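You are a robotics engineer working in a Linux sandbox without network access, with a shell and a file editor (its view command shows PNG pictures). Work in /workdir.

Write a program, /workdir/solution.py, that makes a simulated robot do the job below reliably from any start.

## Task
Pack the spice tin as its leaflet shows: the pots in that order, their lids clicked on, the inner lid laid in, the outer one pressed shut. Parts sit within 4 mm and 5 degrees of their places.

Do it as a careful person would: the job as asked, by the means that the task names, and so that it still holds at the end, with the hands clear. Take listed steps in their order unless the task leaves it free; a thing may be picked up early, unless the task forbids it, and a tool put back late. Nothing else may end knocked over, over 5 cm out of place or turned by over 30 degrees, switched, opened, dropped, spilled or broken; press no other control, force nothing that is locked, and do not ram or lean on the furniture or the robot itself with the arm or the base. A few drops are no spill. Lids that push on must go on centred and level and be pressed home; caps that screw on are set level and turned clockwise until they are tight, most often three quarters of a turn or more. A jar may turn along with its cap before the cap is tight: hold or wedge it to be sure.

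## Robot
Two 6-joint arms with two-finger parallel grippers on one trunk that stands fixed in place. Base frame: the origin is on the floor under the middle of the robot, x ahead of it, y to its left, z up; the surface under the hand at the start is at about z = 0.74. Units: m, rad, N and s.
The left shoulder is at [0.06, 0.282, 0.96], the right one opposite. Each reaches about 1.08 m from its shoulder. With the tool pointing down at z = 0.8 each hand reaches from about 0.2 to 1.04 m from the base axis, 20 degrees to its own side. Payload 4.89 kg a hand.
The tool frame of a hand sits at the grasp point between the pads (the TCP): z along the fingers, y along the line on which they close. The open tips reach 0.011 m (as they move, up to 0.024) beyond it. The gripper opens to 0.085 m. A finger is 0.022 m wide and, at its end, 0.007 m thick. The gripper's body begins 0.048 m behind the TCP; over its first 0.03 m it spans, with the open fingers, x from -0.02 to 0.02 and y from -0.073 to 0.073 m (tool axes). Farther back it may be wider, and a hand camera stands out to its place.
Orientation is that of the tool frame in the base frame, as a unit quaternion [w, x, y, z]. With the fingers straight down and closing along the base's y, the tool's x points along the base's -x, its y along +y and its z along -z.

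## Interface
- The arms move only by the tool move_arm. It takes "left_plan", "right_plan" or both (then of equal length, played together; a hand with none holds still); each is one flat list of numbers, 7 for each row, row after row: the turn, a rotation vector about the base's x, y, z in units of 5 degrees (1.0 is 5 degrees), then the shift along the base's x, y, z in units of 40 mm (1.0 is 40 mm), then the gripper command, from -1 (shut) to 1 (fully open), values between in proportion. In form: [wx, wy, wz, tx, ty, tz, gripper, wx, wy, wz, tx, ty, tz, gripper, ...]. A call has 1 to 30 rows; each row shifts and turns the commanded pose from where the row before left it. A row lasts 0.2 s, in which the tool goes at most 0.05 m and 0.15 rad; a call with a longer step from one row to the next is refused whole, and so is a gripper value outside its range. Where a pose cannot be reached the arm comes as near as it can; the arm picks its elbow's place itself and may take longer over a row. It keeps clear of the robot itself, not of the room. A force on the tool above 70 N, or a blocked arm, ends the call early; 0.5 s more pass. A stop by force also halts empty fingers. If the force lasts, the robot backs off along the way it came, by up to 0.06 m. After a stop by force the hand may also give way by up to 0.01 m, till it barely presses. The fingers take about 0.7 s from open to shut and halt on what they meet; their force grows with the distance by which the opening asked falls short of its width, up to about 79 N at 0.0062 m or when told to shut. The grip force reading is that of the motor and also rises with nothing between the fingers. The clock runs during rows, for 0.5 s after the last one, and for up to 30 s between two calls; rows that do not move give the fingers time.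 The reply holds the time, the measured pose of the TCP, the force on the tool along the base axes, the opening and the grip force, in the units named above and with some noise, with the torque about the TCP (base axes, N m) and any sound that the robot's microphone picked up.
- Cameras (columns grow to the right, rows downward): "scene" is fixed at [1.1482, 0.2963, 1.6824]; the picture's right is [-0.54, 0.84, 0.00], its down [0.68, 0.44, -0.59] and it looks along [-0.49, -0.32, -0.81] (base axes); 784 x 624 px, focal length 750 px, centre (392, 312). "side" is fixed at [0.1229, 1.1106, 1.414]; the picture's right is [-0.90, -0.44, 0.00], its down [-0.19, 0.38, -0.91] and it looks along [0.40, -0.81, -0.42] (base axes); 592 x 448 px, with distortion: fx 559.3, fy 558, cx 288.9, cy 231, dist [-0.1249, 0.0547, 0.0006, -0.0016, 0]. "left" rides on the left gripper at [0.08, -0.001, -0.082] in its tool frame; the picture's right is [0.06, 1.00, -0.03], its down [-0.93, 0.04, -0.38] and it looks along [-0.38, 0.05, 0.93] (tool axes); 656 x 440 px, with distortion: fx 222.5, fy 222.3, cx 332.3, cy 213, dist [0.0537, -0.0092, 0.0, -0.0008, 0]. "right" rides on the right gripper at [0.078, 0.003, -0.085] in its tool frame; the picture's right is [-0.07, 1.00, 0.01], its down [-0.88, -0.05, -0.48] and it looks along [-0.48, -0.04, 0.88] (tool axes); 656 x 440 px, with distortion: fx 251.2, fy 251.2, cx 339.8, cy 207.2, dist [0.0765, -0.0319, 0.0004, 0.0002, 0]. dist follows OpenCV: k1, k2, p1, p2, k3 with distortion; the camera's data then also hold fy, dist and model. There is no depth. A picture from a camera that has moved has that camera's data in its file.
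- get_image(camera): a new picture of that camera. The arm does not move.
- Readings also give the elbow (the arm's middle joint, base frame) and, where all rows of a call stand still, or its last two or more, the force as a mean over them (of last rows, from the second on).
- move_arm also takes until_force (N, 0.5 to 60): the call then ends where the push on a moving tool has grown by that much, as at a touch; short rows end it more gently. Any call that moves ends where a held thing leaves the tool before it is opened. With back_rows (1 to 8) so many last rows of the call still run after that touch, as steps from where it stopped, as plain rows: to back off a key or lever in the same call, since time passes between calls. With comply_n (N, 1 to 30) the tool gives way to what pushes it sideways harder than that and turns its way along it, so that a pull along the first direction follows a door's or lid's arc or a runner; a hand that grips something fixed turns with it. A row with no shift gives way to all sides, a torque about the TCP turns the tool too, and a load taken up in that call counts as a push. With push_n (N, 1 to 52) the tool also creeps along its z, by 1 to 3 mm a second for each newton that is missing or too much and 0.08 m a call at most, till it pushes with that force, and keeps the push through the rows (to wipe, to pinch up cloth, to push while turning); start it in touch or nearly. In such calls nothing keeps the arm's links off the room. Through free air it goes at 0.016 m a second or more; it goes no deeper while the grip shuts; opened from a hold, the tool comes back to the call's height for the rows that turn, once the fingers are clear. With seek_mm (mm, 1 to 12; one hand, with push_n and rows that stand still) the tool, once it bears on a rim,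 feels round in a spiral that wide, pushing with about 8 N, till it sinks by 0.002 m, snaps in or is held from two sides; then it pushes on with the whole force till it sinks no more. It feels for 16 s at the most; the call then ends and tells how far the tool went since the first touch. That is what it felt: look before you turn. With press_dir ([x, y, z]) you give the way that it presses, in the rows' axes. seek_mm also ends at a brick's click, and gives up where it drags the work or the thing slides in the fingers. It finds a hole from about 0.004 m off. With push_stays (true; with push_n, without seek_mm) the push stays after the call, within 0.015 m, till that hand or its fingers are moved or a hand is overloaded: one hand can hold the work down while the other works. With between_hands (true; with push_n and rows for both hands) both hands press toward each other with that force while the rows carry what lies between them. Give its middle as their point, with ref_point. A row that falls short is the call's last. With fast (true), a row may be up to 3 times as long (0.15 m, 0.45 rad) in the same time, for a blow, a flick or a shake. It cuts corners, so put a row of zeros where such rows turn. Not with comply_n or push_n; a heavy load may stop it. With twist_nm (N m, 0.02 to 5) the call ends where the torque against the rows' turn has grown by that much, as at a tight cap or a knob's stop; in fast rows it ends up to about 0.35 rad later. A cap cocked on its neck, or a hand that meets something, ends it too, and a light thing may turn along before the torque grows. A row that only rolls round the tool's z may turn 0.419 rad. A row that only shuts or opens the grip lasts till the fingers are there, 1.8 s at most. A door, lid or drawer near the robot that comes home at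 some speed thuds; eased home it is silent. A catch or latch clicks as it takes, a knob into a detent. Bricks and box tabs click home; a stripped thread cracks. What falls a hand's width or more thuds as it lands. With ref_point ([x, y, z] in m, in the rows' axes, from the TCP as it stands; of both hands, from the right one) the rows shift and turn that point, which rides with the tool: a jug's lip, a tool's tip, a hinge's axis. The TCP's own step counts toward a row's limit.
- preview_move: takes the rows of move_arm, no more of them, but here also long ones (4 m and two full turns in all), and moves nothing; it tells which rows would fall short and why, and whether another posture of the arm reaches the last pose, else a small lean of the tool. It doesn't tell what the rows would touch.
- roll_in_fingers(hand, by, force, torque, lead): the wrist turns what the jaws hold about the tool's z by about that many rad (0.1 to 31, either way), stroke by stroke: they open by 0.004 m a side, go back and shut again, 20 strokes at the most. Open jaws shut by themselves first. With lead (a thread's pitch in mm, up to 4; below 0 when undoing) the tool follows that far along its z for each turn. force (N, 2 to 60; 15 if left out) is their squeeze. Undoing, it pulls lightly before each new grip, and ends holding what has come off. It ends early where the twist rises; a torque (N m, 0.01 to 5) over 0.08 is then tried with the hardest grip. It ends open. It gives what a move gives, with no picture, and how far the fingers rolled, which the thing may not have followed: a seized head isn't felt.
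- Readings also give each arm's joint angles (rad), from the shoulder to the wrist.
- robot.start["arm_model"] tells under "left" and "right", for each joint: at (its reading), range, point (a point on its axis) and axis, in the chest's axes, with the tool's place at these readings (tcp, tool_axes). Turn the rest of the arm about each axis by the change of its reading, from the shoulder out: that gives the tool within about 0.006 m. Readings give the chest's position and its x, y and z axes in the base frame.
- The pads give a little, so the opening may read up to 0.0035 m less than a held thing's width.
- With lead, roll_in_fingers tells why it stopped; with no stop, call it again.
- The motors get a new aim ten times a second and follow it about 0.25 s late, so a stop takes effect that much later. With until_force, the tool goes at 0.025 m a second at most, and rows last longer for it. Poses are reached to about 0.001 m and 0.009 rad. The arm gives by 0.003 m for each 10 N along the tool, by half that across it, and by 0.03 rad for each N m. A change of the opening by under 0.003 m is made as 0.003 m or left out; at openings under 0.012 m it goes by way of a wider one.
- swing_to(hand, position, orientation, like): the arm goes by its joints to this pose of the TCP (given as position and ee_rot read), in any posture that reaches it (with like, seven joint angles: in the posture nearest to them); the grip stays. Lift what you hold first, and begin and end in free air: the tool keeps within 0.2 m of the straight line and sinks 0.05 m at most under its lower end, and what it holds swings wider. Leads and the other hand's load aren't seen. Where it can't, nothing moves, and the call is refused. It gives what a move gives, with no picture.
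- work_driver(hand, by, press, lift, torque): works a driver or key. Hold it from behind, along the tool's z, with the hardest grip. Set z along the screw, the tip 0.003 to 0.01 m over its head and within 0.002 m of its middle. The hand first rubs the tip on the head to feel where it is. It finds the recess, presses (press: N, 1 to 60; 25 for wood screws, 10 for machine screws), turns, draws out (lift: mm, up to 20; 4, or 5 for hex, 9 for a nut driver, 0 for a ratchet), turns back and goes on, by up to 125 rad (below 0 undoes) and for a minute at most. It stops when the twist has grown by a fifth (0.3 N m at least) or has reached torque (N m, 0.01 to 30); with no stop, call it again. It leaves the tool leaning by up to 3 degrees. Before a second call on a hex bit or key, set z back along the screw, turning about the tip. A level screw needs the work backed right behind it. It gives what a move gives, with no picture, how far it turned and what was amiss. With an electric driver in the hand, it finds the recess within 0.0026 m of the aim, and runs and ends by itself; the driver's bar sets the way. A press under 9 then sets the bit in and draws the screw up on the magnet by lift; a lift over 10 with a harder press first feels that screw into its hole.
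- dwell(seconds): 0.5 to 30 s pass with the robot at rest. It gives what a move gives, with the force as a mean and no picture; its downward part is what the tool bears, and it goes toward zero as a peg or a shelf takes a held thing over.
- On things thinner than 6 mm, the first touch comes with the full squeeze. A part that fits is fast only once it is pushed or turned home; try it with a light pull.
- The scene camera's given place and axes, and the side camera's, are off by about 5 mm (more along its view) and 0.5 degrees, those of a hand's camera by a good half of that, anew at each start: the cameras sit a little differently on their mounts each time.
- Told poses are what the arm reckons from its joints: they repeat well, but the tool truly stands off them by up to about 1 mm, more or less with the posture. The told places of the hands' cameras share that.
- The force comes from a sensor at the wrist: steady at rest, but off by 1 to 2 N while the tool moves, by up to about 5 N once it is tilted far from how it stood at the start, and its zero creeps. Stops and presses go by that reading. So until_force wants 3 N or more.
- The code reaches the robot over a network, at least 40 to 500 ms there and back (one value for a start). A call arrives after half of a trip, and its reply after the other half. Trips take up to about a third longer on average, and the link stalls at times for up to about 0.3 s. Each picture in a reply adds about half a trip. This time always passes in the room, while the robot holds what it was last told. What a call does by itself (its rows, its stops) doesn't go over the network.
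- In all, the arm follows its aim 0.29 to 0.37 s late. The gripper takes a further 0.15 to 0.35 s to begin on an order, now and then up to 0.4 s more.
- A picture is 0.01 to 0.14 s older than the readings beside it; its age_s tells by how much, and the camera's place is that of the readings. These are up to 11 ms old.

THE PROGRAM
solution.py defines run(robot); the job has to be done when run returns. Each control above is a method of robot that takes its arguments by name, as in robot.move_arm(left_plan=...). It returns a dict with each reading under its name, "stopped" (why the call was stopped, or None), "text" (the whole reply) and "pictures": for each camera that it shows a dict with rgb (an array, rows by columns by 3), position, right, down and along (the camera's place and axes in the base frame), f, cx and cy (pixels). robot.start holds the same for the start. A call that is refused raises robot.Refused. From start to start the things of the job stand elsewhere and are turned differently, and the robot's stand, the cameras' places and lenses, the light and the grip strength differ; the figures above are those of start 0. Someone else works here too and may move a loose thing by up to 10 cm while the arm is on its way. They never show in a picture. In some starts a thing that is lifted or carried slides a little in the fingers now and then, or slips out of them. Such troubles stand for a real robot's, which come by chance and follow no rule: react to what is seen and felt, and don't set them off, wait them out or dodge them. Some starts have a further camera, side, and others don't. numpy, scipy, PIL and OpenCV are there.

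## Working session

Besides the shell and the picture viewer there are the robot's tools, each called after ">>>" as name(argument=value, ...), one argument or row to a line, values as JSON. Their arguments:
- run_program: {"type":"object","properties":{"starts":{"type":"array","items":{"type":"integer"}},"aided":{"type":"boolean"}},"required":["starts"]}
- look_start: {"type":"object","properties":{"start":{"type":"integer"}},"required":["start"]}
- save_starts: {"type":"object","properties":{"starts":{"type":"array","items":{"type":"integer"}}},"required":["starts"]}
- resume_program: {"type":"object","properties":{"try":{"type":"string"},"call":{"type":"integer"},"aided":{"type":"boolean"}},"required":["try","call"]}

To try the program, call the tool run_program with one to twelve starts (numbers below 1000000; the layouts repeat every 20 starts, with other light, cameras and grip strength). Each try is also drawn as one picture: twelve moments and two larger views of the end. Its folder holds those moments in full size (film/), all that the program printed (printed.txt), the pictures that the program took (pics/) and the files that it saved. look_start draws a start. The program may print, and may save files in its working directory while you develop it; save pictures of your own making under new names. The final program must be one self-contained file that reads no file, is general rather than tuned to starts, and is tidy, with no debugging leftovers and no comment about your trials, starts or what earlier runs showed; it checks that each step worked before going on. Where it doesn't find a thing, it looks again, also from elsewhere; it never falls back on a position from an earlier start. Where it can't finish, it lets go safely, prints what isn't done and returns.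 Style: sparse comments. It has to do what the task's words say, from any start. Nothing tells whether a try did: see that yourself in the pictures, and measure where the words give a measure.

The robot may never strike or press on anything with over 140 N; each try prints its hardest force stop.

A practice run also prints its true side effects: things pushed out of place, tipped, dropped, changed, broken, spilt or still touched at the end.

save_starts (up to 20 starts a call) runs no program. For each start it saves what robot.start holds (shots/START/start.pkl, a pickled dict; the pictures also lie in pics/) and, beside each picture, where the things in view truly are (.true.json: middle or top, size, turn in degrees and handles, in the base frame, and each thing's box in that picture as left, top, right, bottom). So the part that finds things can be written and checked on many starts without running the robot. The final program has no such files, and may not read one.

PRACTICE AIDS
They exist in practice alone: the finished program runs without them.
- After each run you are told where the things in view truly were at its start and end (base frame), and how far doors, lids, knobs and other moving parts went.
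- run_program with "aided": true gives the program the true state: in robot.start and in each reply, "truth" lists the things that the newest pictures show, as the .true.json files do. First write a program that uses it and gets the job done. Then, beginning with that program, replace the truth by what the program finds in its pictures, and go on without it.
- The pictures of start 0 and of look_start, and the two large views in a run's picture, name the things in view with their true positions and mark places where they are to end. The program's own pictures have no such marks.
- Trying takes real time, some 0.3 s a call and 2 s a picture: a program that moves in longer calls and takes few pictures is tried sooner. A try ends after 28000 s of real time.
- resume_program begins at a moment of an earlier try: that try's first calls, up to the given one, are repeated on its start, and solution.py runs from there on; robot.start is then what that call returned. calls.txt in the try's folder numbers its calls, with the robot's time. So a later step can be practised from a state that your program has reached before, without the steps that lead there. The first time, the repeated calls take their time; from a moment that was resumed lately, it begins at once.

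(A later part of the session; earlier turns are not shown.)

>>> run_program(
  starts=[0,1,2,3,5,6,7,8],
  aided=true,
)

```text
start 0: the program ran to its end; ended at 850 s after 403 calls; force stops 0; side effects: none; picture: runs/018_start0/film.png
truly, at the start (base frame, m): round steel spice tin middle [0.737, 0.034, 0.783], turned 80.0 degrees; orange lentil pot middle [0.58, 0.061, 0.766], turned 93.0 degrees; red chilli pot middle [0.589, -0.101, 0.766], turned 93.0 degrees; brown cumin pot middle [0.729, -0.122, 0.766], turned 93.0 degrees; green cardamom pot middle [0.546, -0.046, 0.766], turned -140.0 degrees; black mustard pot middle [0.562, 0.144, 0.766], turned 76.0 degrees; yellow turmeric pot middle [0.809, 0.166, 0.766], turned -51.0 degrees; white salt pot middle [0.723, 0.195, 0.766], turned 137.0 degrees; clear inner lid middle [0.725, 0.325, 0.757], turned -1.0 degrees; clear pot lid middle [0.806, -0.118, 0.759], turned 1.0 degrees; clear pot lid middle [0.555, 0.238, 0.759], turned 150.0 degrees; clear pot lid middle [0.607, -0.187, 0.759], turned 18.0 degrees; clear pot lid middle [0.553, 0.301, 0.759], turned -48.0 degrees; clear pot lid middle [0.578, -0.273, 0.759], turned 1.0 degrees; clear pot lid middle [0.544, 0.363, 0.759], turned -101.0 degrees; clear pot lid middle [0.611, -0.355, 0.759], turned -169.0 degrees
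truly, at the end (base frame, m): round steel spice tin middle [0.742, 0.042, 0.783], turned 80.0 degrees; orange lentil pot middle [0.768, 0.09, 0.77], turned -42.0 degrees; red chilli pot middle [0.796, 0.041, 0.77], turned 106.0 degrees; brown cumin pot middle [0.77, -0.003, 0.77], turned 33.0 degrees; green cardamom pot middle [0.717, -0.002, 0.77], turned 132.0 degrees; black mustard pot middle [0.69, 0.041, 0.77], turned 169.0 degrees; yellow turmeric pot middle [0.712, 0.088, 0.77], turned -66.0 degrees; white salt pot middle [0.742, 0.046, 0.77], turned 151.0 degrees; clear inner lid middle [0.725, 0.325, 0.757], turned -1.0 degrees; clear pot lid middle [0.806, -0.118, 0.759], turned 1.0 degrees; clear pot lid middle [0.555, 0.238, 0.759], turned 150.0 degrees; clear pot lid middle [0.607, -0.187, 0.759], turned 18.0 degrees; clear pot lid middle [0.553, 0.301, 0.759], turned -48.0 degrees; clear pot lid middle [0.578, -0.273, 0.759], turned 1.0 degrees; clear pot lid middle [0.544, 0.363, 0.759], turned -101.0 degrees; clear pot lid middle [0.611, -0.355, 0.759], turned -169.0 degrees
packing pot 5: the fingers missed the black pot
packing pot 7: the fingers met something over the white pot
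packing pot 7: there is no way to bring the white pot to its place
packing pot 7: there is no way to bring the white pot to its place
packing pot 7: there is no way to bring the white pot to its place
packing pot 7: there is no way to bring the white pot to its place
Not done: packing pot 7; clicking the lid onto pot 1; clicking the lid onto pot 2; clicking the lid onto pot 3
cpu 177 calls 403 time 850.1

start 1: the program ran to its end; ended at 1171 s after 578 calls; force stops 0; side effects: spice lid5 was dropped, not set down; picture: runs/018_start1/film.png
truly, at the start (base frame, m): round steel spice tin middle [0.753, -0.006, 0.791], turned 92.0 degrees; red chilli pot middle [0.734, -0.16, 0.772], turned -177.0 degrees; yellow turmeric pot middle [0.579, 0.012, 0.772], turned -123.0 degrees; black mustard pot middle [0.591, 0.101, 0.772], turned -89.0 degrees; orange lentil pot middle [0.841, 0.152, 0.772], turned 153.0 degrees; brown cumin pot middle [0.713, 0.143, 0.772], turned 131.0 degrees; green cardamom pot middle [0.592, -0.166, 0.772], turned 155.0 degrees; white salt pot middle [0.576, -0.075, 0.772], turned -117.0 degrees; clear inner lid middle [0.735, 0.29, 0.762], turned -142.0 degrees; clear pot lid middle [0.844, -0.166, 0.764], turned -41.0 degrees; clear pot lid middle [0.601, 0.171, 0.764], turned 118.0 degrees; clear pot lid middle [0.592, -0.235, 0.764], turned -94.0 degrees; clear pot lid middle [0.579, 0.236, 0.764], turned 39.0 degrees; clear pot lid middle [0.615, -0.304, 0.764], turned 2.0 degrees; clear pot lid middle [0.561, 0.319, 0.764], turned -81.0 degrees; clear pot lid middle [0.62, -0.377, 0.764], turned 129.0 degrees
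truly, at the end (base frame, m): round steel spice tin middle [0.754, -0.005, 0.791], turned 92.0 degrees; red chilli pot middle [0.782, 0.046, 0.776], turned -180.0 degrees; yellow turmeric pot middle [0.811, -0.005, 0.776], turned -153.0 degrees; black mustard pot middle [0.783, -0.056, 0.776], turned -165.0 degrees; orange lentil pot middle [0.725, -0.055, 0.776], turned 46.0 degrees; brown cumin pot middle [0.695, -0.005, 0.776], turned -4.0 degrees; green cardamom pot middle [0.724, 0.045, 0.776], turned -137.0 degrees; white salt pot middle [0.754, -0.004, 0.776], turned -119.0 degrees; clear inner lid middle [0.735, 0.29, 0.762], turned -142.0 degrees; clear pot lid middle [0.783, -0.056, 0.799], turned -116.0 degrees; clear pot lid middle [0.811, -0.005, 0.799], turned 120.0 degrees; clear pot lid middle [0.592, -0.235, 0.764], turned -94.0 degrees; clear pot lid middle [0.782, 0.046, 0.8], turned 133.0 degrees; clear pot lid middle [0.615, -0.304, 0.764], turned 2.0 degrees; clear pot lid middle [0.793, 0.149, 0.767], turned 22.0 degrees; clear pot lid middle [0.62, -0.377, 0.764], turned 129.0 degrees
clicking the lid onto pot 3: the pot lid does not snap on
clicking the lid onto pot 3: the pot lid does not snap on
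clicking the lid onto pot 3: the pot lid does not snap on
clicking the lid onto pot 3: the pot lid does not snap on
clicking the lid onto pot 3: the pot lid does not snap on
Not done: clicking the lid onto pot 3; clicking the lid onto pot 4; clicking the lid onto pot 5; clicking the 
cpu 58 calls 578 time 1170.6

start 2: the program ran to its end; ended at 1310 s after 727 calls; force stops 0; side effects: none; picture: runs/018_start2/film.png
truly, at the start (base frame, m): round steel spice tin middle [0.697, -0.14, 0.791], turned 89.0 degrees; yellow turmeric pot middle [0.524, -0.07, 0.773], turned 133.0 degrees; green cardamom pot middle [0.466, 0.027, 0.769], turned -102.0 degrees; black mustard pot middle [0.501, -0.239, 0.773], turned 86.0 degrees; red chilli pot middle [0.652, 0.024, 0.773], turned -142.0 degrees; brown cumin pot middle [0.741, 0.03, 0.773], turned 51.0 degrees; orange lentil pot middle [0.629, -0.281, 0.773], turned 9.0 degrees; white salt pot middle [0.447, -0.147, 0.763], turned 177.0 degrees; clear inner lid middle [0.695, 0.18, 0.764], turned 1.0 degrees; clear pot lid middle [0.737, -0.272, 0.766], turned 98.0 degrees; clear pot lid middle [0.542, 0.123, 0.766], turned -147.0 degrees; clear pot lid middle [0.523, -0.304, 0.766], turned 102.0 degrees; clear pot lid middle [0.547, 0.189, 0.766], turned -59.0 degrees; clear pot lid middle [0.506, -0.387, 0.766], turned -144.0 degrees; clear pot lid middle [0.525, 0.29, 0.766], turned 53.0 degrees; clear pot lid middle [0.49, -0.462, 0.766], turned 115.0 degrees
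truly, at the end (base frame, m): round steel spice tin middle [0.697, -0.139, 0.791], turned 88.0 degrees; yellow turmeric pot middle [0.723, -0.093, 0.777], turned 164.0 degrees; green cardamom pot middle [0.751, -0.139, 0.777], turned -108.0 degrees; black mustard pot middle [0.724, -0.186, 0.777], turned 26.0 degrees; red chilli pot middle [0.669, -0.187, 0.777], turned 69.0 degrees; brown cumin pot middle [0.642, -0.14, 0.777], turned -132.0 degrees; orange lentil pot middle [0.67, -0.093, 0.777], turned 107.0 degrees; white salt pot middle [0.698, -0.14, 0.777], turned 178.0 degrees; clear inner lid middle [0.695, 0.18, 0.764], turned 1.0 degrees; clear pot lid middle [0.724, -0.186, 0.798], turned 82.0 degrees; clear pot lid middle [0.723, -0.093, 0.798], turned -87.0 degrees; clear pot lid middle [0.751, -0.139, 0.798], turned 117.0 degrees; clear pot lid middle [0.67, -0.093, 0.798], turned 46.0 degrees; clear pot lid middle [0.642, -0.14, 0.798], turned 137.0 degrees; clear pot lid middle [0.653, -0.16, 0.813], turned 50.0 degrees; clear pot lid middle [0.669, -0.187, 0.798], turned 56.0 degrees
Not done: clicking the lid onto pot 7; laying the inner lid in; pressing the outer lid shut
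cpu 97 calls 727 time 1309.8

start 3: the program ran to its end; ended at 989 s after 570 calls; force stops 0; side effects: none; picture: runs/018_start3/film.png
truly, at the start (base frame, m): round steel spice tin middle [0.724, -0.083, 0.785], turned 86.0 degrees; green cardamom pot middle [0.667, 0.043, 0.767], turned 46.0 degrees; brown cumin pot middle [0.591, -0.196, 0.767], turned -161.0 degrees; black mustard pot middle [0.693, -0.232, 0.767], turned 72.0 degrees; yellow turmeric pot middle [0.542, 0.025, 0.767], turned 151.0 degrees; red chilli pot middle [0.756, 0.073, 0.767], turned -14.0 degrees; orange lentil pot middle [0.532, -0.042, 0.767], turned -12.0 degrees; white salt pot middle [0.489, -0.155, 0.764], turned 95.0 degrees; clear inner lid middle [0.727, 0.197, 0.758], turned 147.0 degrees; clear pot lid middle [0.783, -0.241, 0.76], turned 166.0 degrees; clear pot lid middle [0.555, 0.12, 0.76], turned -68.0 degrees; clear pot lid middle [0.564, -0.286, 0.76], turned 122.0 degrees; clear pot lid middle [0.535, 0.201, 0.76], turned 106.0 degrees; clear pot lid middle [0.535, -0.37, 0.76], turned -114.0 degrees; clear pot lid middle [0.532, 0.273, 0.76], turned 104.0 degrees; clear pot lid middle [0.519, -0.466, 0.76], turned -10.0 degrees
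truly, at the end (base frame, m): round steel spice tin middle [0.711, -0.054, 0.785], turned 85.0 degrees; green cardamom pot middle [0.739, -0.007, 0.771], turned 151.0 degrees; brown cumin pot middle [0.767, -0.054, 0.771], turned -161.0 degrees; black mustard pot middle [0.739, -0.104, 0.771], turned -20.0 degrees; yellow turmeric pot middle [0.683, -0.103, 0.771], turned 4.0 degrees; red chilli pot middle [0.654, -0.055, 0.771], turned 135.0 degrees; orange lentil pot middle [0.683, -0.006, 0.771], turned 63.0 degrees; white salt pot middle [0.711, -0.054, 0.771], turned 89.0 degrees; clear inner lid middle [0.711, -0.054, 0.813], turned 121.0 degrees; clear pot lid middle [0.739, -0.104, 0.793], turned 161.0 degrees; clear pot lid middle [0.767, -0.054, 0.793], turned -67.0 degrees; clear pot lid middle [0.654, -0.055, 0.793], turned -74.0 degrees; clear pot lid middle [0.739, -0.007, 0.793], turned 150.0 degrees; clear pot lid middle [0.683, -0.103, 0.793], turned 157.0 degrees; clear pot lid middle [0.683, -0.006, 0.793], turned -64.0 degrees; clear pot lid middle [0.711, -0.054, 0.793], turned 50.0 degrees
The tin is packed and shut.
cpu 41 calls 570 time 989.0

start 5: the program ran to its end; ended at 476 s after 239 calls; force stops 0; side effects: none; picture: runs/018_start5/film.png
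truly, at the start (base frame, m): round steel spice tin middle [0.681, -0.03, 0.779], turned 102.0 degrees; brown cumin pot middle [0.649, 0.116, 0.759], turned 59.0 degrees; yellow turmeric pot middle [0.517, -0.071, 0.759], turned -122.0 degrees; orange lentil pot middle [0.653, -0.188, 0.759], turned 41.0 degrees; red chilli pot middle [0.732, 0.107, 0.759], turned -28.0 degrees; black mustard pot middle [0.5, -0.143, 0.759], turned 148.0 degrees; green cardamom pot middle [0.544, 0.094, 0.759], turned 70.0 degrees; white salt pot middle [0.54, 0.014, 0.759], turned -168.0 degrees; clear inner lid middle [0.702, 0.252, 0.748], turned 100.0 degrees; clear pot lid middle [0.728, -0.178, 0.751], turned -172.0 degrees; clear pot lid middle [0.525, 0.172, 0.751], turned -2.0 degrees; clear pot lid middle [0.517, -0.212, 0.751], turned 67.0 degrees; clear pot lid middle [0.531, 0.255, 0.751], turned -93.0 degrees; clear pot lid middle [0.489, -0.322, 0.751], turned -177.0 degrees; clear pot lid middle [0.553, 0.324, 0.751], turned 87.0 degrees; clear pot lid middle [0.488, -0.396, 0.751], turned -72.0 degrees
truly, at the end (base frame, m): round steel spice tin middle [0.681, -0.03, 0.779], turned 102.0 degrees; brown cumin pot middle [0.711, 0.024, 0.763], turned 165.0 degrees; yellow turmeric pot middle [0.744, -0.029, 0.763], turned 21.0 degrees; orange lentil pot middle [0.713, -0.083, 0.763], turned -76.0 degrees; red chilli pot middle [0.732, 0.107, 0.759], turned -28.0 degrees; black mustard pot middle [0.5, -0.143, 0.759], turned 148.0 degrees; green cardamom pot middle [0.594, 0.048, 0.77], turned -132.0 degrees; white salt pot middle [0.539, 0.013, 0.759], turned -168.0 degrees; clear inner lid middle [0.702, 0.252, 0.748], turned 100.0 degrees; clear pot lid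 middle [0.792, -0.205, 0.748], turned -176.0 degrees; clear pot lid middle [0.525, 0.172, 0.751], turned -2.0 degrees; clear pot lid middle [0.499, -0.22, 0.751], turned 69.0 degrees; clear pot lid middle [0.531, 0.255, 0.751], turned -93.0 degrees; clear pot lid middle [0.489, -0.322, 0.751], turned -177.0 degrees; clear pot lid middle [0.553, 0.324, 0.751], turned 87.0 degrees; clear pot lid middle [0.488, -0.396, 0.751], turned -72.0 degrees
packing pot 2: the fingers missed the yellow pot
packing pot 4: there is no way to right the green pot
packing pot 4: there is no way to right the green pot
packing pot 4: there is no way to right the green pot
packing pot 4: there is no way to right the green pot
packing pot 4: there is no way to right the green pot
Not done: packing pot 4; packing pot 5; packing pot 6; packing pot 7; clicking the lid onto pot 1; clicking th
cpu 73 calls 239 time 475.8

start 6: the program ran to its end; ended at 1247 s after 645 calls; force stops 0; side effects: none; picture: runs/018_start6/film.png
truly, at the start (base frame, m): round steel spice tin middle [0.771, -0.034, 0.776], turned 91.0 degrees; yellow turmeric pot middle [0.935, 0.158, 0.749], turned 95.0 degrees; red chilli pot middle [0.626, 0.084, 0.759], turned 58.0 degrees; brown cumin pot middle [0.599, -0.065, 0.759], turned -60.0 degrees; black mustard pot middle [0.602, 0.008, 0.759], turned -169.0 degrees; orange lentil pot middle [0.759, 0.113, 0.759], turned -83.0 degrees; green cardamom pot middle [0.747, -0.183, 0.759], turned -175.0 degrees; white salt pot middle [0.615, -0.128, 0.759], turned 44.0 degrees; clear inner lid middle [0.775, 0.275, 0.749], turned 18.0 degrees; clear pot lid middle [0.829, -0.192, 0.752], turned -86.0 degrees; clear pot lid middle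 [0.637, 0.165, 0.752], turned -115.0 degrees; clear pot lid middle [0.589, -0.215, 0.752], turned -119.0 degrees; clear pot lid middle [0.62, 0.273, 0.752], turned -62.0 degrees; clear pot lid middle [0.615, -0.286, 0.752], turned 12.0 degrees; clear pot lid middle [0.626, 0.351, 0.752], turned 57.0 degrees; clear pot lid middle [0.578, -0.385, 0.752], turned -132.0 degrees
truly, at the end (base frame, m): round steel spice tin middle [0.772, -0.036, 0.776], turned 91.0 degrees; yellow turmeric pot middle [0.798, 0.012, 0.762], turned -164.0 degrees; red chilli pot middle [0.826, -0.035, 0.762], turned 29.0 degrees; brown cumin pot middle [0.8, -0.082, 0.762], turned 166.0 degrees; black mustard pot middle [0.745, -0.082, 0.762], turned -93.0 degrees; orange lentil pot middle [0.718, -0.035, 0.762], turned -65.0 degrees; green cardamom pot middle [0.745, 0.012, 0.762], turned -86.0 degrees; white salt pot middle [0.772, -0.035, 0.762], turned 43.0 degrees; clear inner lid middle [0.773, -0.036, 0.803], turned -19.0 degrees; clear pot lid middle [0.8, -0.082, 0.783], turned 175.0 degrees; clear pot lid middle [0.826, -0.035, 0.783], turned -112.0 degrees; clear pot lid middle [0.718, -0.035, 0.783], turned 32.0 degrees; clear pot lid middle [0.798, 0.012, 0.783], turned -14.0 degrees; clear pot lid middle [0.745, -0.082, 0.783], turned -92.0 degrees; clear pot lid middle [0.745, 0.012, 0.783], turned -108.0 degrees; clear pot lid middle [0.772, -0.035, 0.783], turned -64.0 degrees
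clicking the lid onto pot 2: the fingers missed the pot lid
The tin is packed and shut.
cpu 72 calls 645 time 1246.9

start 7: the program ran to its end; ended at 1285 s after 672 calls; force stops 0; side effects: none; picture: runs/018_start7/film.png
truly, at the start (base frame, m): round steel spice tin middle [0.696, -0.123, 0.791], turned 69.0 degrees; brown cumin pot middle [0.512, -0.043, 0.772], turned 135.0 degrees; yellow turmeric pot middle [0.772, 0.023, 0.772], turned 61.0 degrees; green cardamom pot middle [0.665, 0.064, 0.772], turned 142.0 degrees; red chilli pot middle [0.549, 0.032, 0.772], turned 25.0 degrees; orange lentil pot middle [0.507, -0.124, 0.772], turned -104.0 degrees; black mustard pot middle [0.52, -0.198, 0.772], turned 50.0 degrees; white salt pot middle [0.628, -0.251, 0.772], turned -153.0 degrees; clear inner lid middle [0.741, 0.195, 0.762], turned 115.0 degrees; clear pot lid middle [0.727, -0.291, 0.764], turned -52.0 degrees; clear pot lid middle [0.542, 0.116, 0.764], turned -49.0 degrees; clear pot lid middle [0.475, -0.286, 0.764], turned -159.0 degrees; clear pot lid middle [0.573, 0.212, 0.764], turned -141.0 degrees; clear pot lid middle [0.501, -0.373, 0.764], turned 164.0 degrees; clear pot lid middle [0.591, 0.289, 0.764], turned 0.0 degrees; clear pot lid middle [0.456, -0.473, 0.764], turned 90.0 degrees
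truly, at the end (base frame, m): round steel spice tin middle [0.697, -0.123, 0.791], turned 69.0 degrees; brown cumin pot middle [0.726, -0.072, 0.776], turned 166.0 degrees; yellow turmeric pot middle [0.755, -0.122, 0.776], turned 31.0 degrees; green cardamom pot middle [0.726, -0.174, 0.776], turned 52.0 degrees; red chilli pot middle [0.669, -0.174, 0.776], turned -125.0 degrees; orange lentil pot middle [0.637, -0.123, 0.776], turned -118.0 degrees; black mustard pot middle [0.668, -0.072, 0.776], turned -106.0 degrees; white salt pot middle [0.697, -0.122, 0.776], turned -168.0 degrees; clear inner lid middle [0.741, 0.195, 0.762], turned 115.0 degrees; clear pot lid middle [0.752, -0.256, 0.764], turned 112.0 degrees; clear pot lid middle [0.755, -0.122, 0.799], turned -64.0 degrees; clear pot lid middle [0.726, -0.174, 0.799], turned 158.0 degrees; clear pot lid middle [0.726, -0.072, 0.799], turned -21.0 degrees; clear pot lid middle [0.501, -0.373, 0.764], turned 164.0 degrees; clear pot lid middle [0.639, -0.124, 0.802], turned -7.0 degrees; clear pot lid middle [0.456, -0.473, 0.764], turned 90.0 degrees
clicking the lid onto pot 4: the pot lid could not be taken
clicking the lid onto pot 4: the pot lid could not be taken
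clicking the lid onto pot 4: the pot lid could not be taken
clicking the lid onto pot 4: the pot lid could not be taken
clicking the lid onto pot 4: the pot lid could not be taken
Not done: clicking the lid onto pot 4; clicking the lid onto pot 5; clicking the lid onto pot 6; clicking the 
cpu 81 calls 672 time 1284.6

start 8: the program ran to its end; ended at 958 s after 573 calls; force stops 0; side effects: none; picture: runs/018_start8/film.png
truly, at the start (base frame, m): round steel spice tin middle [0.848, -0.082, 0.779], turned 102.0 degrees; orange lentil pot middle [0.804, 0.067, 0.761], turned -159.0 degrees; black mustard pot middle [0.641, -0.079, 0.761], turned 120.0 degrees; red chilli pot middle [0.675, 0.078, 0.761], turned 1.0 degrees; brown cumin pot middle [0.894, 0.086, 0.761], turned 13.0 degrees; yellow turmeric pot middle [0.66, 0.003, 0.761], turned -160.0 degrees; green cardamom pot middle [0.642, -0.152, 0.761], turned -18.0 degrees; white salt pot middle [0.76, -0.243, 0.761], turned 168.0 degrees; clear inner lid middle [0.881, 0.26, 0.752], turned 9.0 degrees; clear pot lid middle [0.859, -0.245, 0.754], turned 58.0 degrees; clear pot lid middle [0.69, 0.157, 0.754], turned -65.0 degrees; clear pot lid middle [0.622, -0.265, 0.754], turned 72.0 degrees; clear pot lid middle [0.702, 0.223, 0.754], turned -93.0 degrees; clear pot lid middle [0.608, -0.342, 0.754], turned -117.0 degrees; clear pot lid middle [0.693, 0.305, 0.754], turned 72.0 degrees; clear pot lid middle [0.601, -0.429, 0.754], turned -5.0 degrees
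truly, at the end (base frame, m): round steel spice tin middle [0.848, -0.082, 0.779], turned 102.0 degrees; orange lentil pot middle [0.877, -0.033, 0.765], turned -169.0 degrees; black mustard pot middle [0.904, -0.081, 0.765], turned 76.0 degrees; red chilli pot middle [0.876, -0.13, 0.765], turned -89.0 degrees; brown cumin pot middle [0.876, -0.034, 0.799], turned -57.0 degrees; yellow turmeric pot middle [0.791, -0.082, 0.765], turned 48.0 degrees; green cardamom pot middle [0.821, -0.037, 0.765], turned 89.0 degrees; white salt pot middle [0.76, -0.243, 0.761], turned 168.0 degrees; clear inner lid middle [0.881, 0.26, 0.752], turned 9.0 degrees; clear pot lid middle [0.859, -0.245, 0.754], turned 58.0 degrees; clear pot lid middle [0.69, 0.157, 0.754], turned -65.0 degrees; clear pot lid middle [0.622, -0.265, 0.754], turned 72.0 degrees; clear pot lid middle [0.702, 0.223, 0.754], turned -93.0 degrees; clear pot lid middle [0.608, -0.342, 0.754], turned -117.0 degrees; clear pot lid middle [0.693, 0.305, 0.754], turned 72.0 degrees; clear pot lid middle [0.601, -0.429, 0.754], turned -5.0 degrees
packing pot 6: the brown pot could not be taken
packing pot 6: the brown pot could not be taken
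packing pot 6: the brown pot could not be taken
packing pot 6: the brown pot could not be taken
packing pot 6: the brown pot could not be taken
Not done: packing pot 6; packing pot 7; clicking the lid onto pot 1; clicking the lid onto pot 2; clicking the
cpu 248 calls 573 time 957.9
```

```bash
cd /workdir && ls && wc -l src/*.py && cat build.sh && cat src/z_dev.py
```

```text
build.sh
pics
runs
shots
solution.py
src
start0
tmp
  234 src/a_geometry.py
   98 src/b_fit.py
  111 src/c_find.py
   65 src/c_stray.py
   74 src/d_leaflet.py
  141 src/e_hand.py
  335 src/f_table.py
  511 src/g_pack.py
   89 src/z_dev.py
 1658 total
#!/bin/bash
cd /workdir
if [ "$1" = dev ]; then cat src/[a-z]_*.py > solution.py; else cat src/[a-y]_*.py > solution.py; fi
python -c "import ast;ast.parse(open('/workdir/solution.py').read())" && wc -l solution.py


# ================= DEV =================
import pickle as _pk, time as _time, traceback as _tb
np.set_printoptions(precision=1, suppress=True, linewidth=220)
import builtins as _b
_F = open('dev.txt', 'w')
def print(*a, **k):
    if 'file' in k: return _b.print(*a, **k)
    _b.print(*a, file=_F, flush=True)
    if not str(a[0]).startswith(('  ', '==', 'DROP')) and 'slipped' not in str(a[0]) and 'not found' not in str(a[0]): _b.print(' '.join(map(str, a))[:110] if 'Traceback' not in str(a[0]) else a[0][-600:])
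_DROP = {'pot': 0.4, 'pot lid': 0.35, 'inner lid': 0.7, 'outer lid': 0.7}
def kind_of(n):
    return 'tin' if 'spice tin' in n else 'inner lid' if 'inner' in n else 'pot lid' if 'pot lid' in n else 'pot' if n.endswith(' pot') else None
class _Robot:
    def __init__(s, robot):
        s.rng = np.random.default_rng(int(np.sum(robot.start['pictures']['left']['rgb'])))
        s.r = robot; s.start = robot.start; s.Refused = robot.Refused; s.n = 0; s.truth = robot.start.get('truth', []); s.t = 0; s.log = []; s.calls = open('moves.txt', 'w')
    def move_arm(s, **k):
        h = 'left' if 'left_plan' in k else 'right'
        p = np.array(k[h + '_plan']).reshape(-1, 7)
        H = [x for x in _P.hands if x.side == h][0]
        if _DROP and H.held and getattr(s, 'fresh', False) and len(p) > 4:
            s.fresh = False
            if s.rng.random() < _DROP[H.held.kind]:
                i = s.rng.integers(len(p) // 2, max(len(p) // 2 + 1, len(p) - 2)); q = p[:i + 3].copy(); q[i:, 6] = 2 * (H.held.width + 0.012) / 0.085 - 1
                s.r.move_arm(**{h + '_plan': q.ravel().tolist()}); r = s.r.move_arm(**{h + '_plan': [0] * 6 + [p[0, 6]]})
                T = s.r.get_image(camera='scene').get('truth', []); s.n += 3
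                print('DROP', s.n, H.held, 'at', np.array(r[h + '_position'])[:2] * 1e3)
                print('  after drop', [(x['name'], x['centre'], x['tilt']) for x in T if kind_of(x['name']) == H.held.kind and all(apart(x['centre'], t.foot) > 0.004 or t.kind == 'tin' for t in _P.things)])
                return dict(r, stopped='the held thing left the tool')
        r = s.r.move_arm(**k); s.n += 1; s.t = r['time']
        print(s.n, r['time'], h[0], len(p), 'd', p[:, 3:6].sum(0) * 40, 'uf' if 'until_force' in k else '', 'p', np.array(r[h + '_position']) * 1e3, 'F', r[h + '_contact_force'], 'M', r[h + '_moment'], 'gap', r[h + '_finger_gap'], r[h + '_finger_force'], r.get('heard') or '', r['stopped'] or '', file=s.calls, flush=True)
        if r.get('heard') and 'snap' not in str(r['heard']) or r['stopped'] and 'as much as was asked' not in r['stopped']: print('  !!', s.n, r.get('heard'), r['stopped'])
        return r
    def dwell(s, **k):
        s.n += 1; return s.r.dwell(**k)
    def get_image(s, camera):
        r = s.r.get_image(camera=camera); s.n += 1; s.truth = r.get('truth', [])
        h = [h for h in _P.hands if h.side == camera][0]
        s.log.append(dict(n=s.n, hand=camera, truth=s.truth, gap=h.gap, state=_state()))
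        return r
def _state():
    d = lambda t: None if t is None else (t.kind, t.foot.copy(), t.unit, t.axis.copy(), t.spice)
    return dict(mat=_P.mat, unit=_P.unit, tin=d(_P.tin), leaflet=_P.leaflet and _P.leaflet.pose, outline=_P.mat_outline, tones=dict(_P.tones), order=_P.order,
                **{k: [d(t) for t in getattr(_P, k)] for k in ('loose', 'packed', 'fitted')},
                hands={h.side: dict(place=h.mount.place, axes=h.mount.axes, error=h.mount.error.copy(), cal=h.mount.calibrated, held=d(h.held), edge=_P.edges[h], berth=h.berth, lane=h.lane) for h in _P.hands})
def _err(t):
    c = [x for x in _R.truth if (t.spice + ' ' in x['name'] if t.spice else t.kind + '$' in x['name'] + '$')]
    if not c: return ''
    mid = t.level(16.7 if t.spice else t.shape.height / 2); x = min(c, key=lambda x: np.linalg.norm(x['centre'] - mid))
    return 'err%s tilt %.0f/%s' % ((mid - x['centre']) * 1e3, t.tilt, x['tilt'])
def _wrap(cls, name, after=None, before=None):
    f = getattr(cls, name)
    def g(self, *a, **k):
        b = before(self, *a, **k) if before else None
        r = f(self, *a, **k)
        if after: after(self, r, b, *a, **k)
        return r
    setattr(cls, name, g)
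def _init(s, r, b, *a):
    global _P; _P = s
_wrap(Packer, '__init__', _init)
_wrap(Packer, 'attempt', before=lambda s, name, step: print('==', name, 'call', _R.n, 't', _R.t))
_wrap(Packer, 'guess_scale', lambda s, r, b, v: print('  scale %.3f mat %.4f' % (s.unit * 1e3, s.mat)))
_wrap(Packer, 'take_stock', lambda s, r, b, v: print('  stock', [(str(t), round(float(t.score), 2)) for t in s.things], [round(float(e), 3) for e in s.edges.values()]))
_wrap(Packer, 'calibrate', lambda s, r, b, h, v: print('  calib', h.side, 'k %.4f mat %.4f' % (s.unit * 1e3, s.mat), h.mount.axes @ h.mount.error[:3] * 1e3, [(round(x['size'][0] / .172, 3), x['foot_top_z'][0]) for x in _R.start.get('truth', []) if 'spice tin' in x['name']]))
_wrap(Packer, 'read_leaflet', lambda s, r, b: print('  order', r))
_wrap(Packer, 'measure', lambda s, r, b, t, g: print('  measure', _R.n, t, g.hand.side, 'lean %.0f yaw %.0f' % (np.degrees(g.lean), np.degrees(g.yaw)), r and (r.foot * 1e3), r and _err(r)))
_wrap(Packer, 'take', lambda s, r, b, t, g: print('  took gap-w %.1f F %s dz %.1f' % ((g.hand.gap - t.width) * 1e3, g.hand.reading[g.hand.side + '_finger_force'], (t.foot[2] - s.mat) * 1e3)))
_wrap(Packer, 'attempt', before=lambda *a: setattr(_R, 'fresh', True))
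_wrap(Packer, 'review_fallen', lambda s, r, b, v, *a: print('  FALLEN', _R.n, len(v), r and _err(r)))
_wrap(Packer, 'plan_righting', lambda s, r, b, p: print('  RIGHT', _R.n, r[0].hand.side, 'w %.0f' % (r[0].width * 1e3), r[0].tool[:, 2], r[2][:, 2]))
_wrap(Packer, 'check_load', lambda s, r, b, h, v: h.held and print('  load', _R.n, 'sup %.2f' % b[1], 'change', (h.held.foot - b[0].foot) * 1e3, np.degrees(h.held.axis - b[0].axis)[:2], 'before', b[2], 'after', _err(h.load((v.tcp, v.tool)))), lambda s, h, v: (h.held.copy(), support(v, h.load((v.tcp, v.tool)))[0], _err(h.load((v.tcp, v.tool)))))
_wrap(Packer, 'track_tin', lambda s, r, b, v: print('  tin', _R.n, r, 'moved', (s.tin.foot - b)[:2] * 1e3, 'sup %.2f %.2f' % support(v, s.tin), _err(s.tin)[:19], 'pots', ' '.join('%.1f/%.0f' % (apart(p.foot, s.slot(i)) * 1e3, p.score * 100) for i, p in enumerate(s.packed))), lambda s, v: s.tin.foot.copy())
_wrap(Packer, 'lower', lambda s, r, b, h, tcp, *a: print('  lower', _R.n, 'over %.1f' % (r * 1e3), 'off', (h.tcp - tcp)[:2] * 1e3))
_wrap(Packer, 'press', lambda s, r, b, h: print('  press', r, 'calls', _R.n - b[1], 'moved', (h.tcp - b[0]) * 1e3), lambda s, h: (h.tcp, _R.n))
_wrap(Packer, 'slide', lambda s, r, b, p, f: print('  SLIDE', _R.n, p, (f - p.foot)[:2] * 1e3))
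_wrap(Packer, 'set_down', lambda s, r, b, h, n: print('  SETDOWN', _R.n, s.loose[-1], s.loose[-1].foot * 1e3))
_wrap(Packer, 'search', lambda s, r, b, t, *a: print('  SEARCH', t, b, _R.n, s.loose[-1], s.loose[-1].foot * 1e3, _err(s.loose[-1])), lambda s, *a: _R.n)
_wrap(Packer, 'check_lid', lambda s, r, b, h, l, seat: print('  lid', _R.n, (s.fitted[-1].foot - seat) * 1e3, 'tilt %.1f' % s.fitted[-1].tilt))
_run = run
def run(robot):
    global _R
    _R = _Robot(robot); t0 = _time.process_time()
    try: _run(_R)
    except Exception: print(_tb.format_exc())
    print('cpu %.0f calls %d time %s' % (_time.process_time() - t0, _R.n, _R.t))
    _pk.dump(_R.log, open('log.pkl', 'wb'))
```

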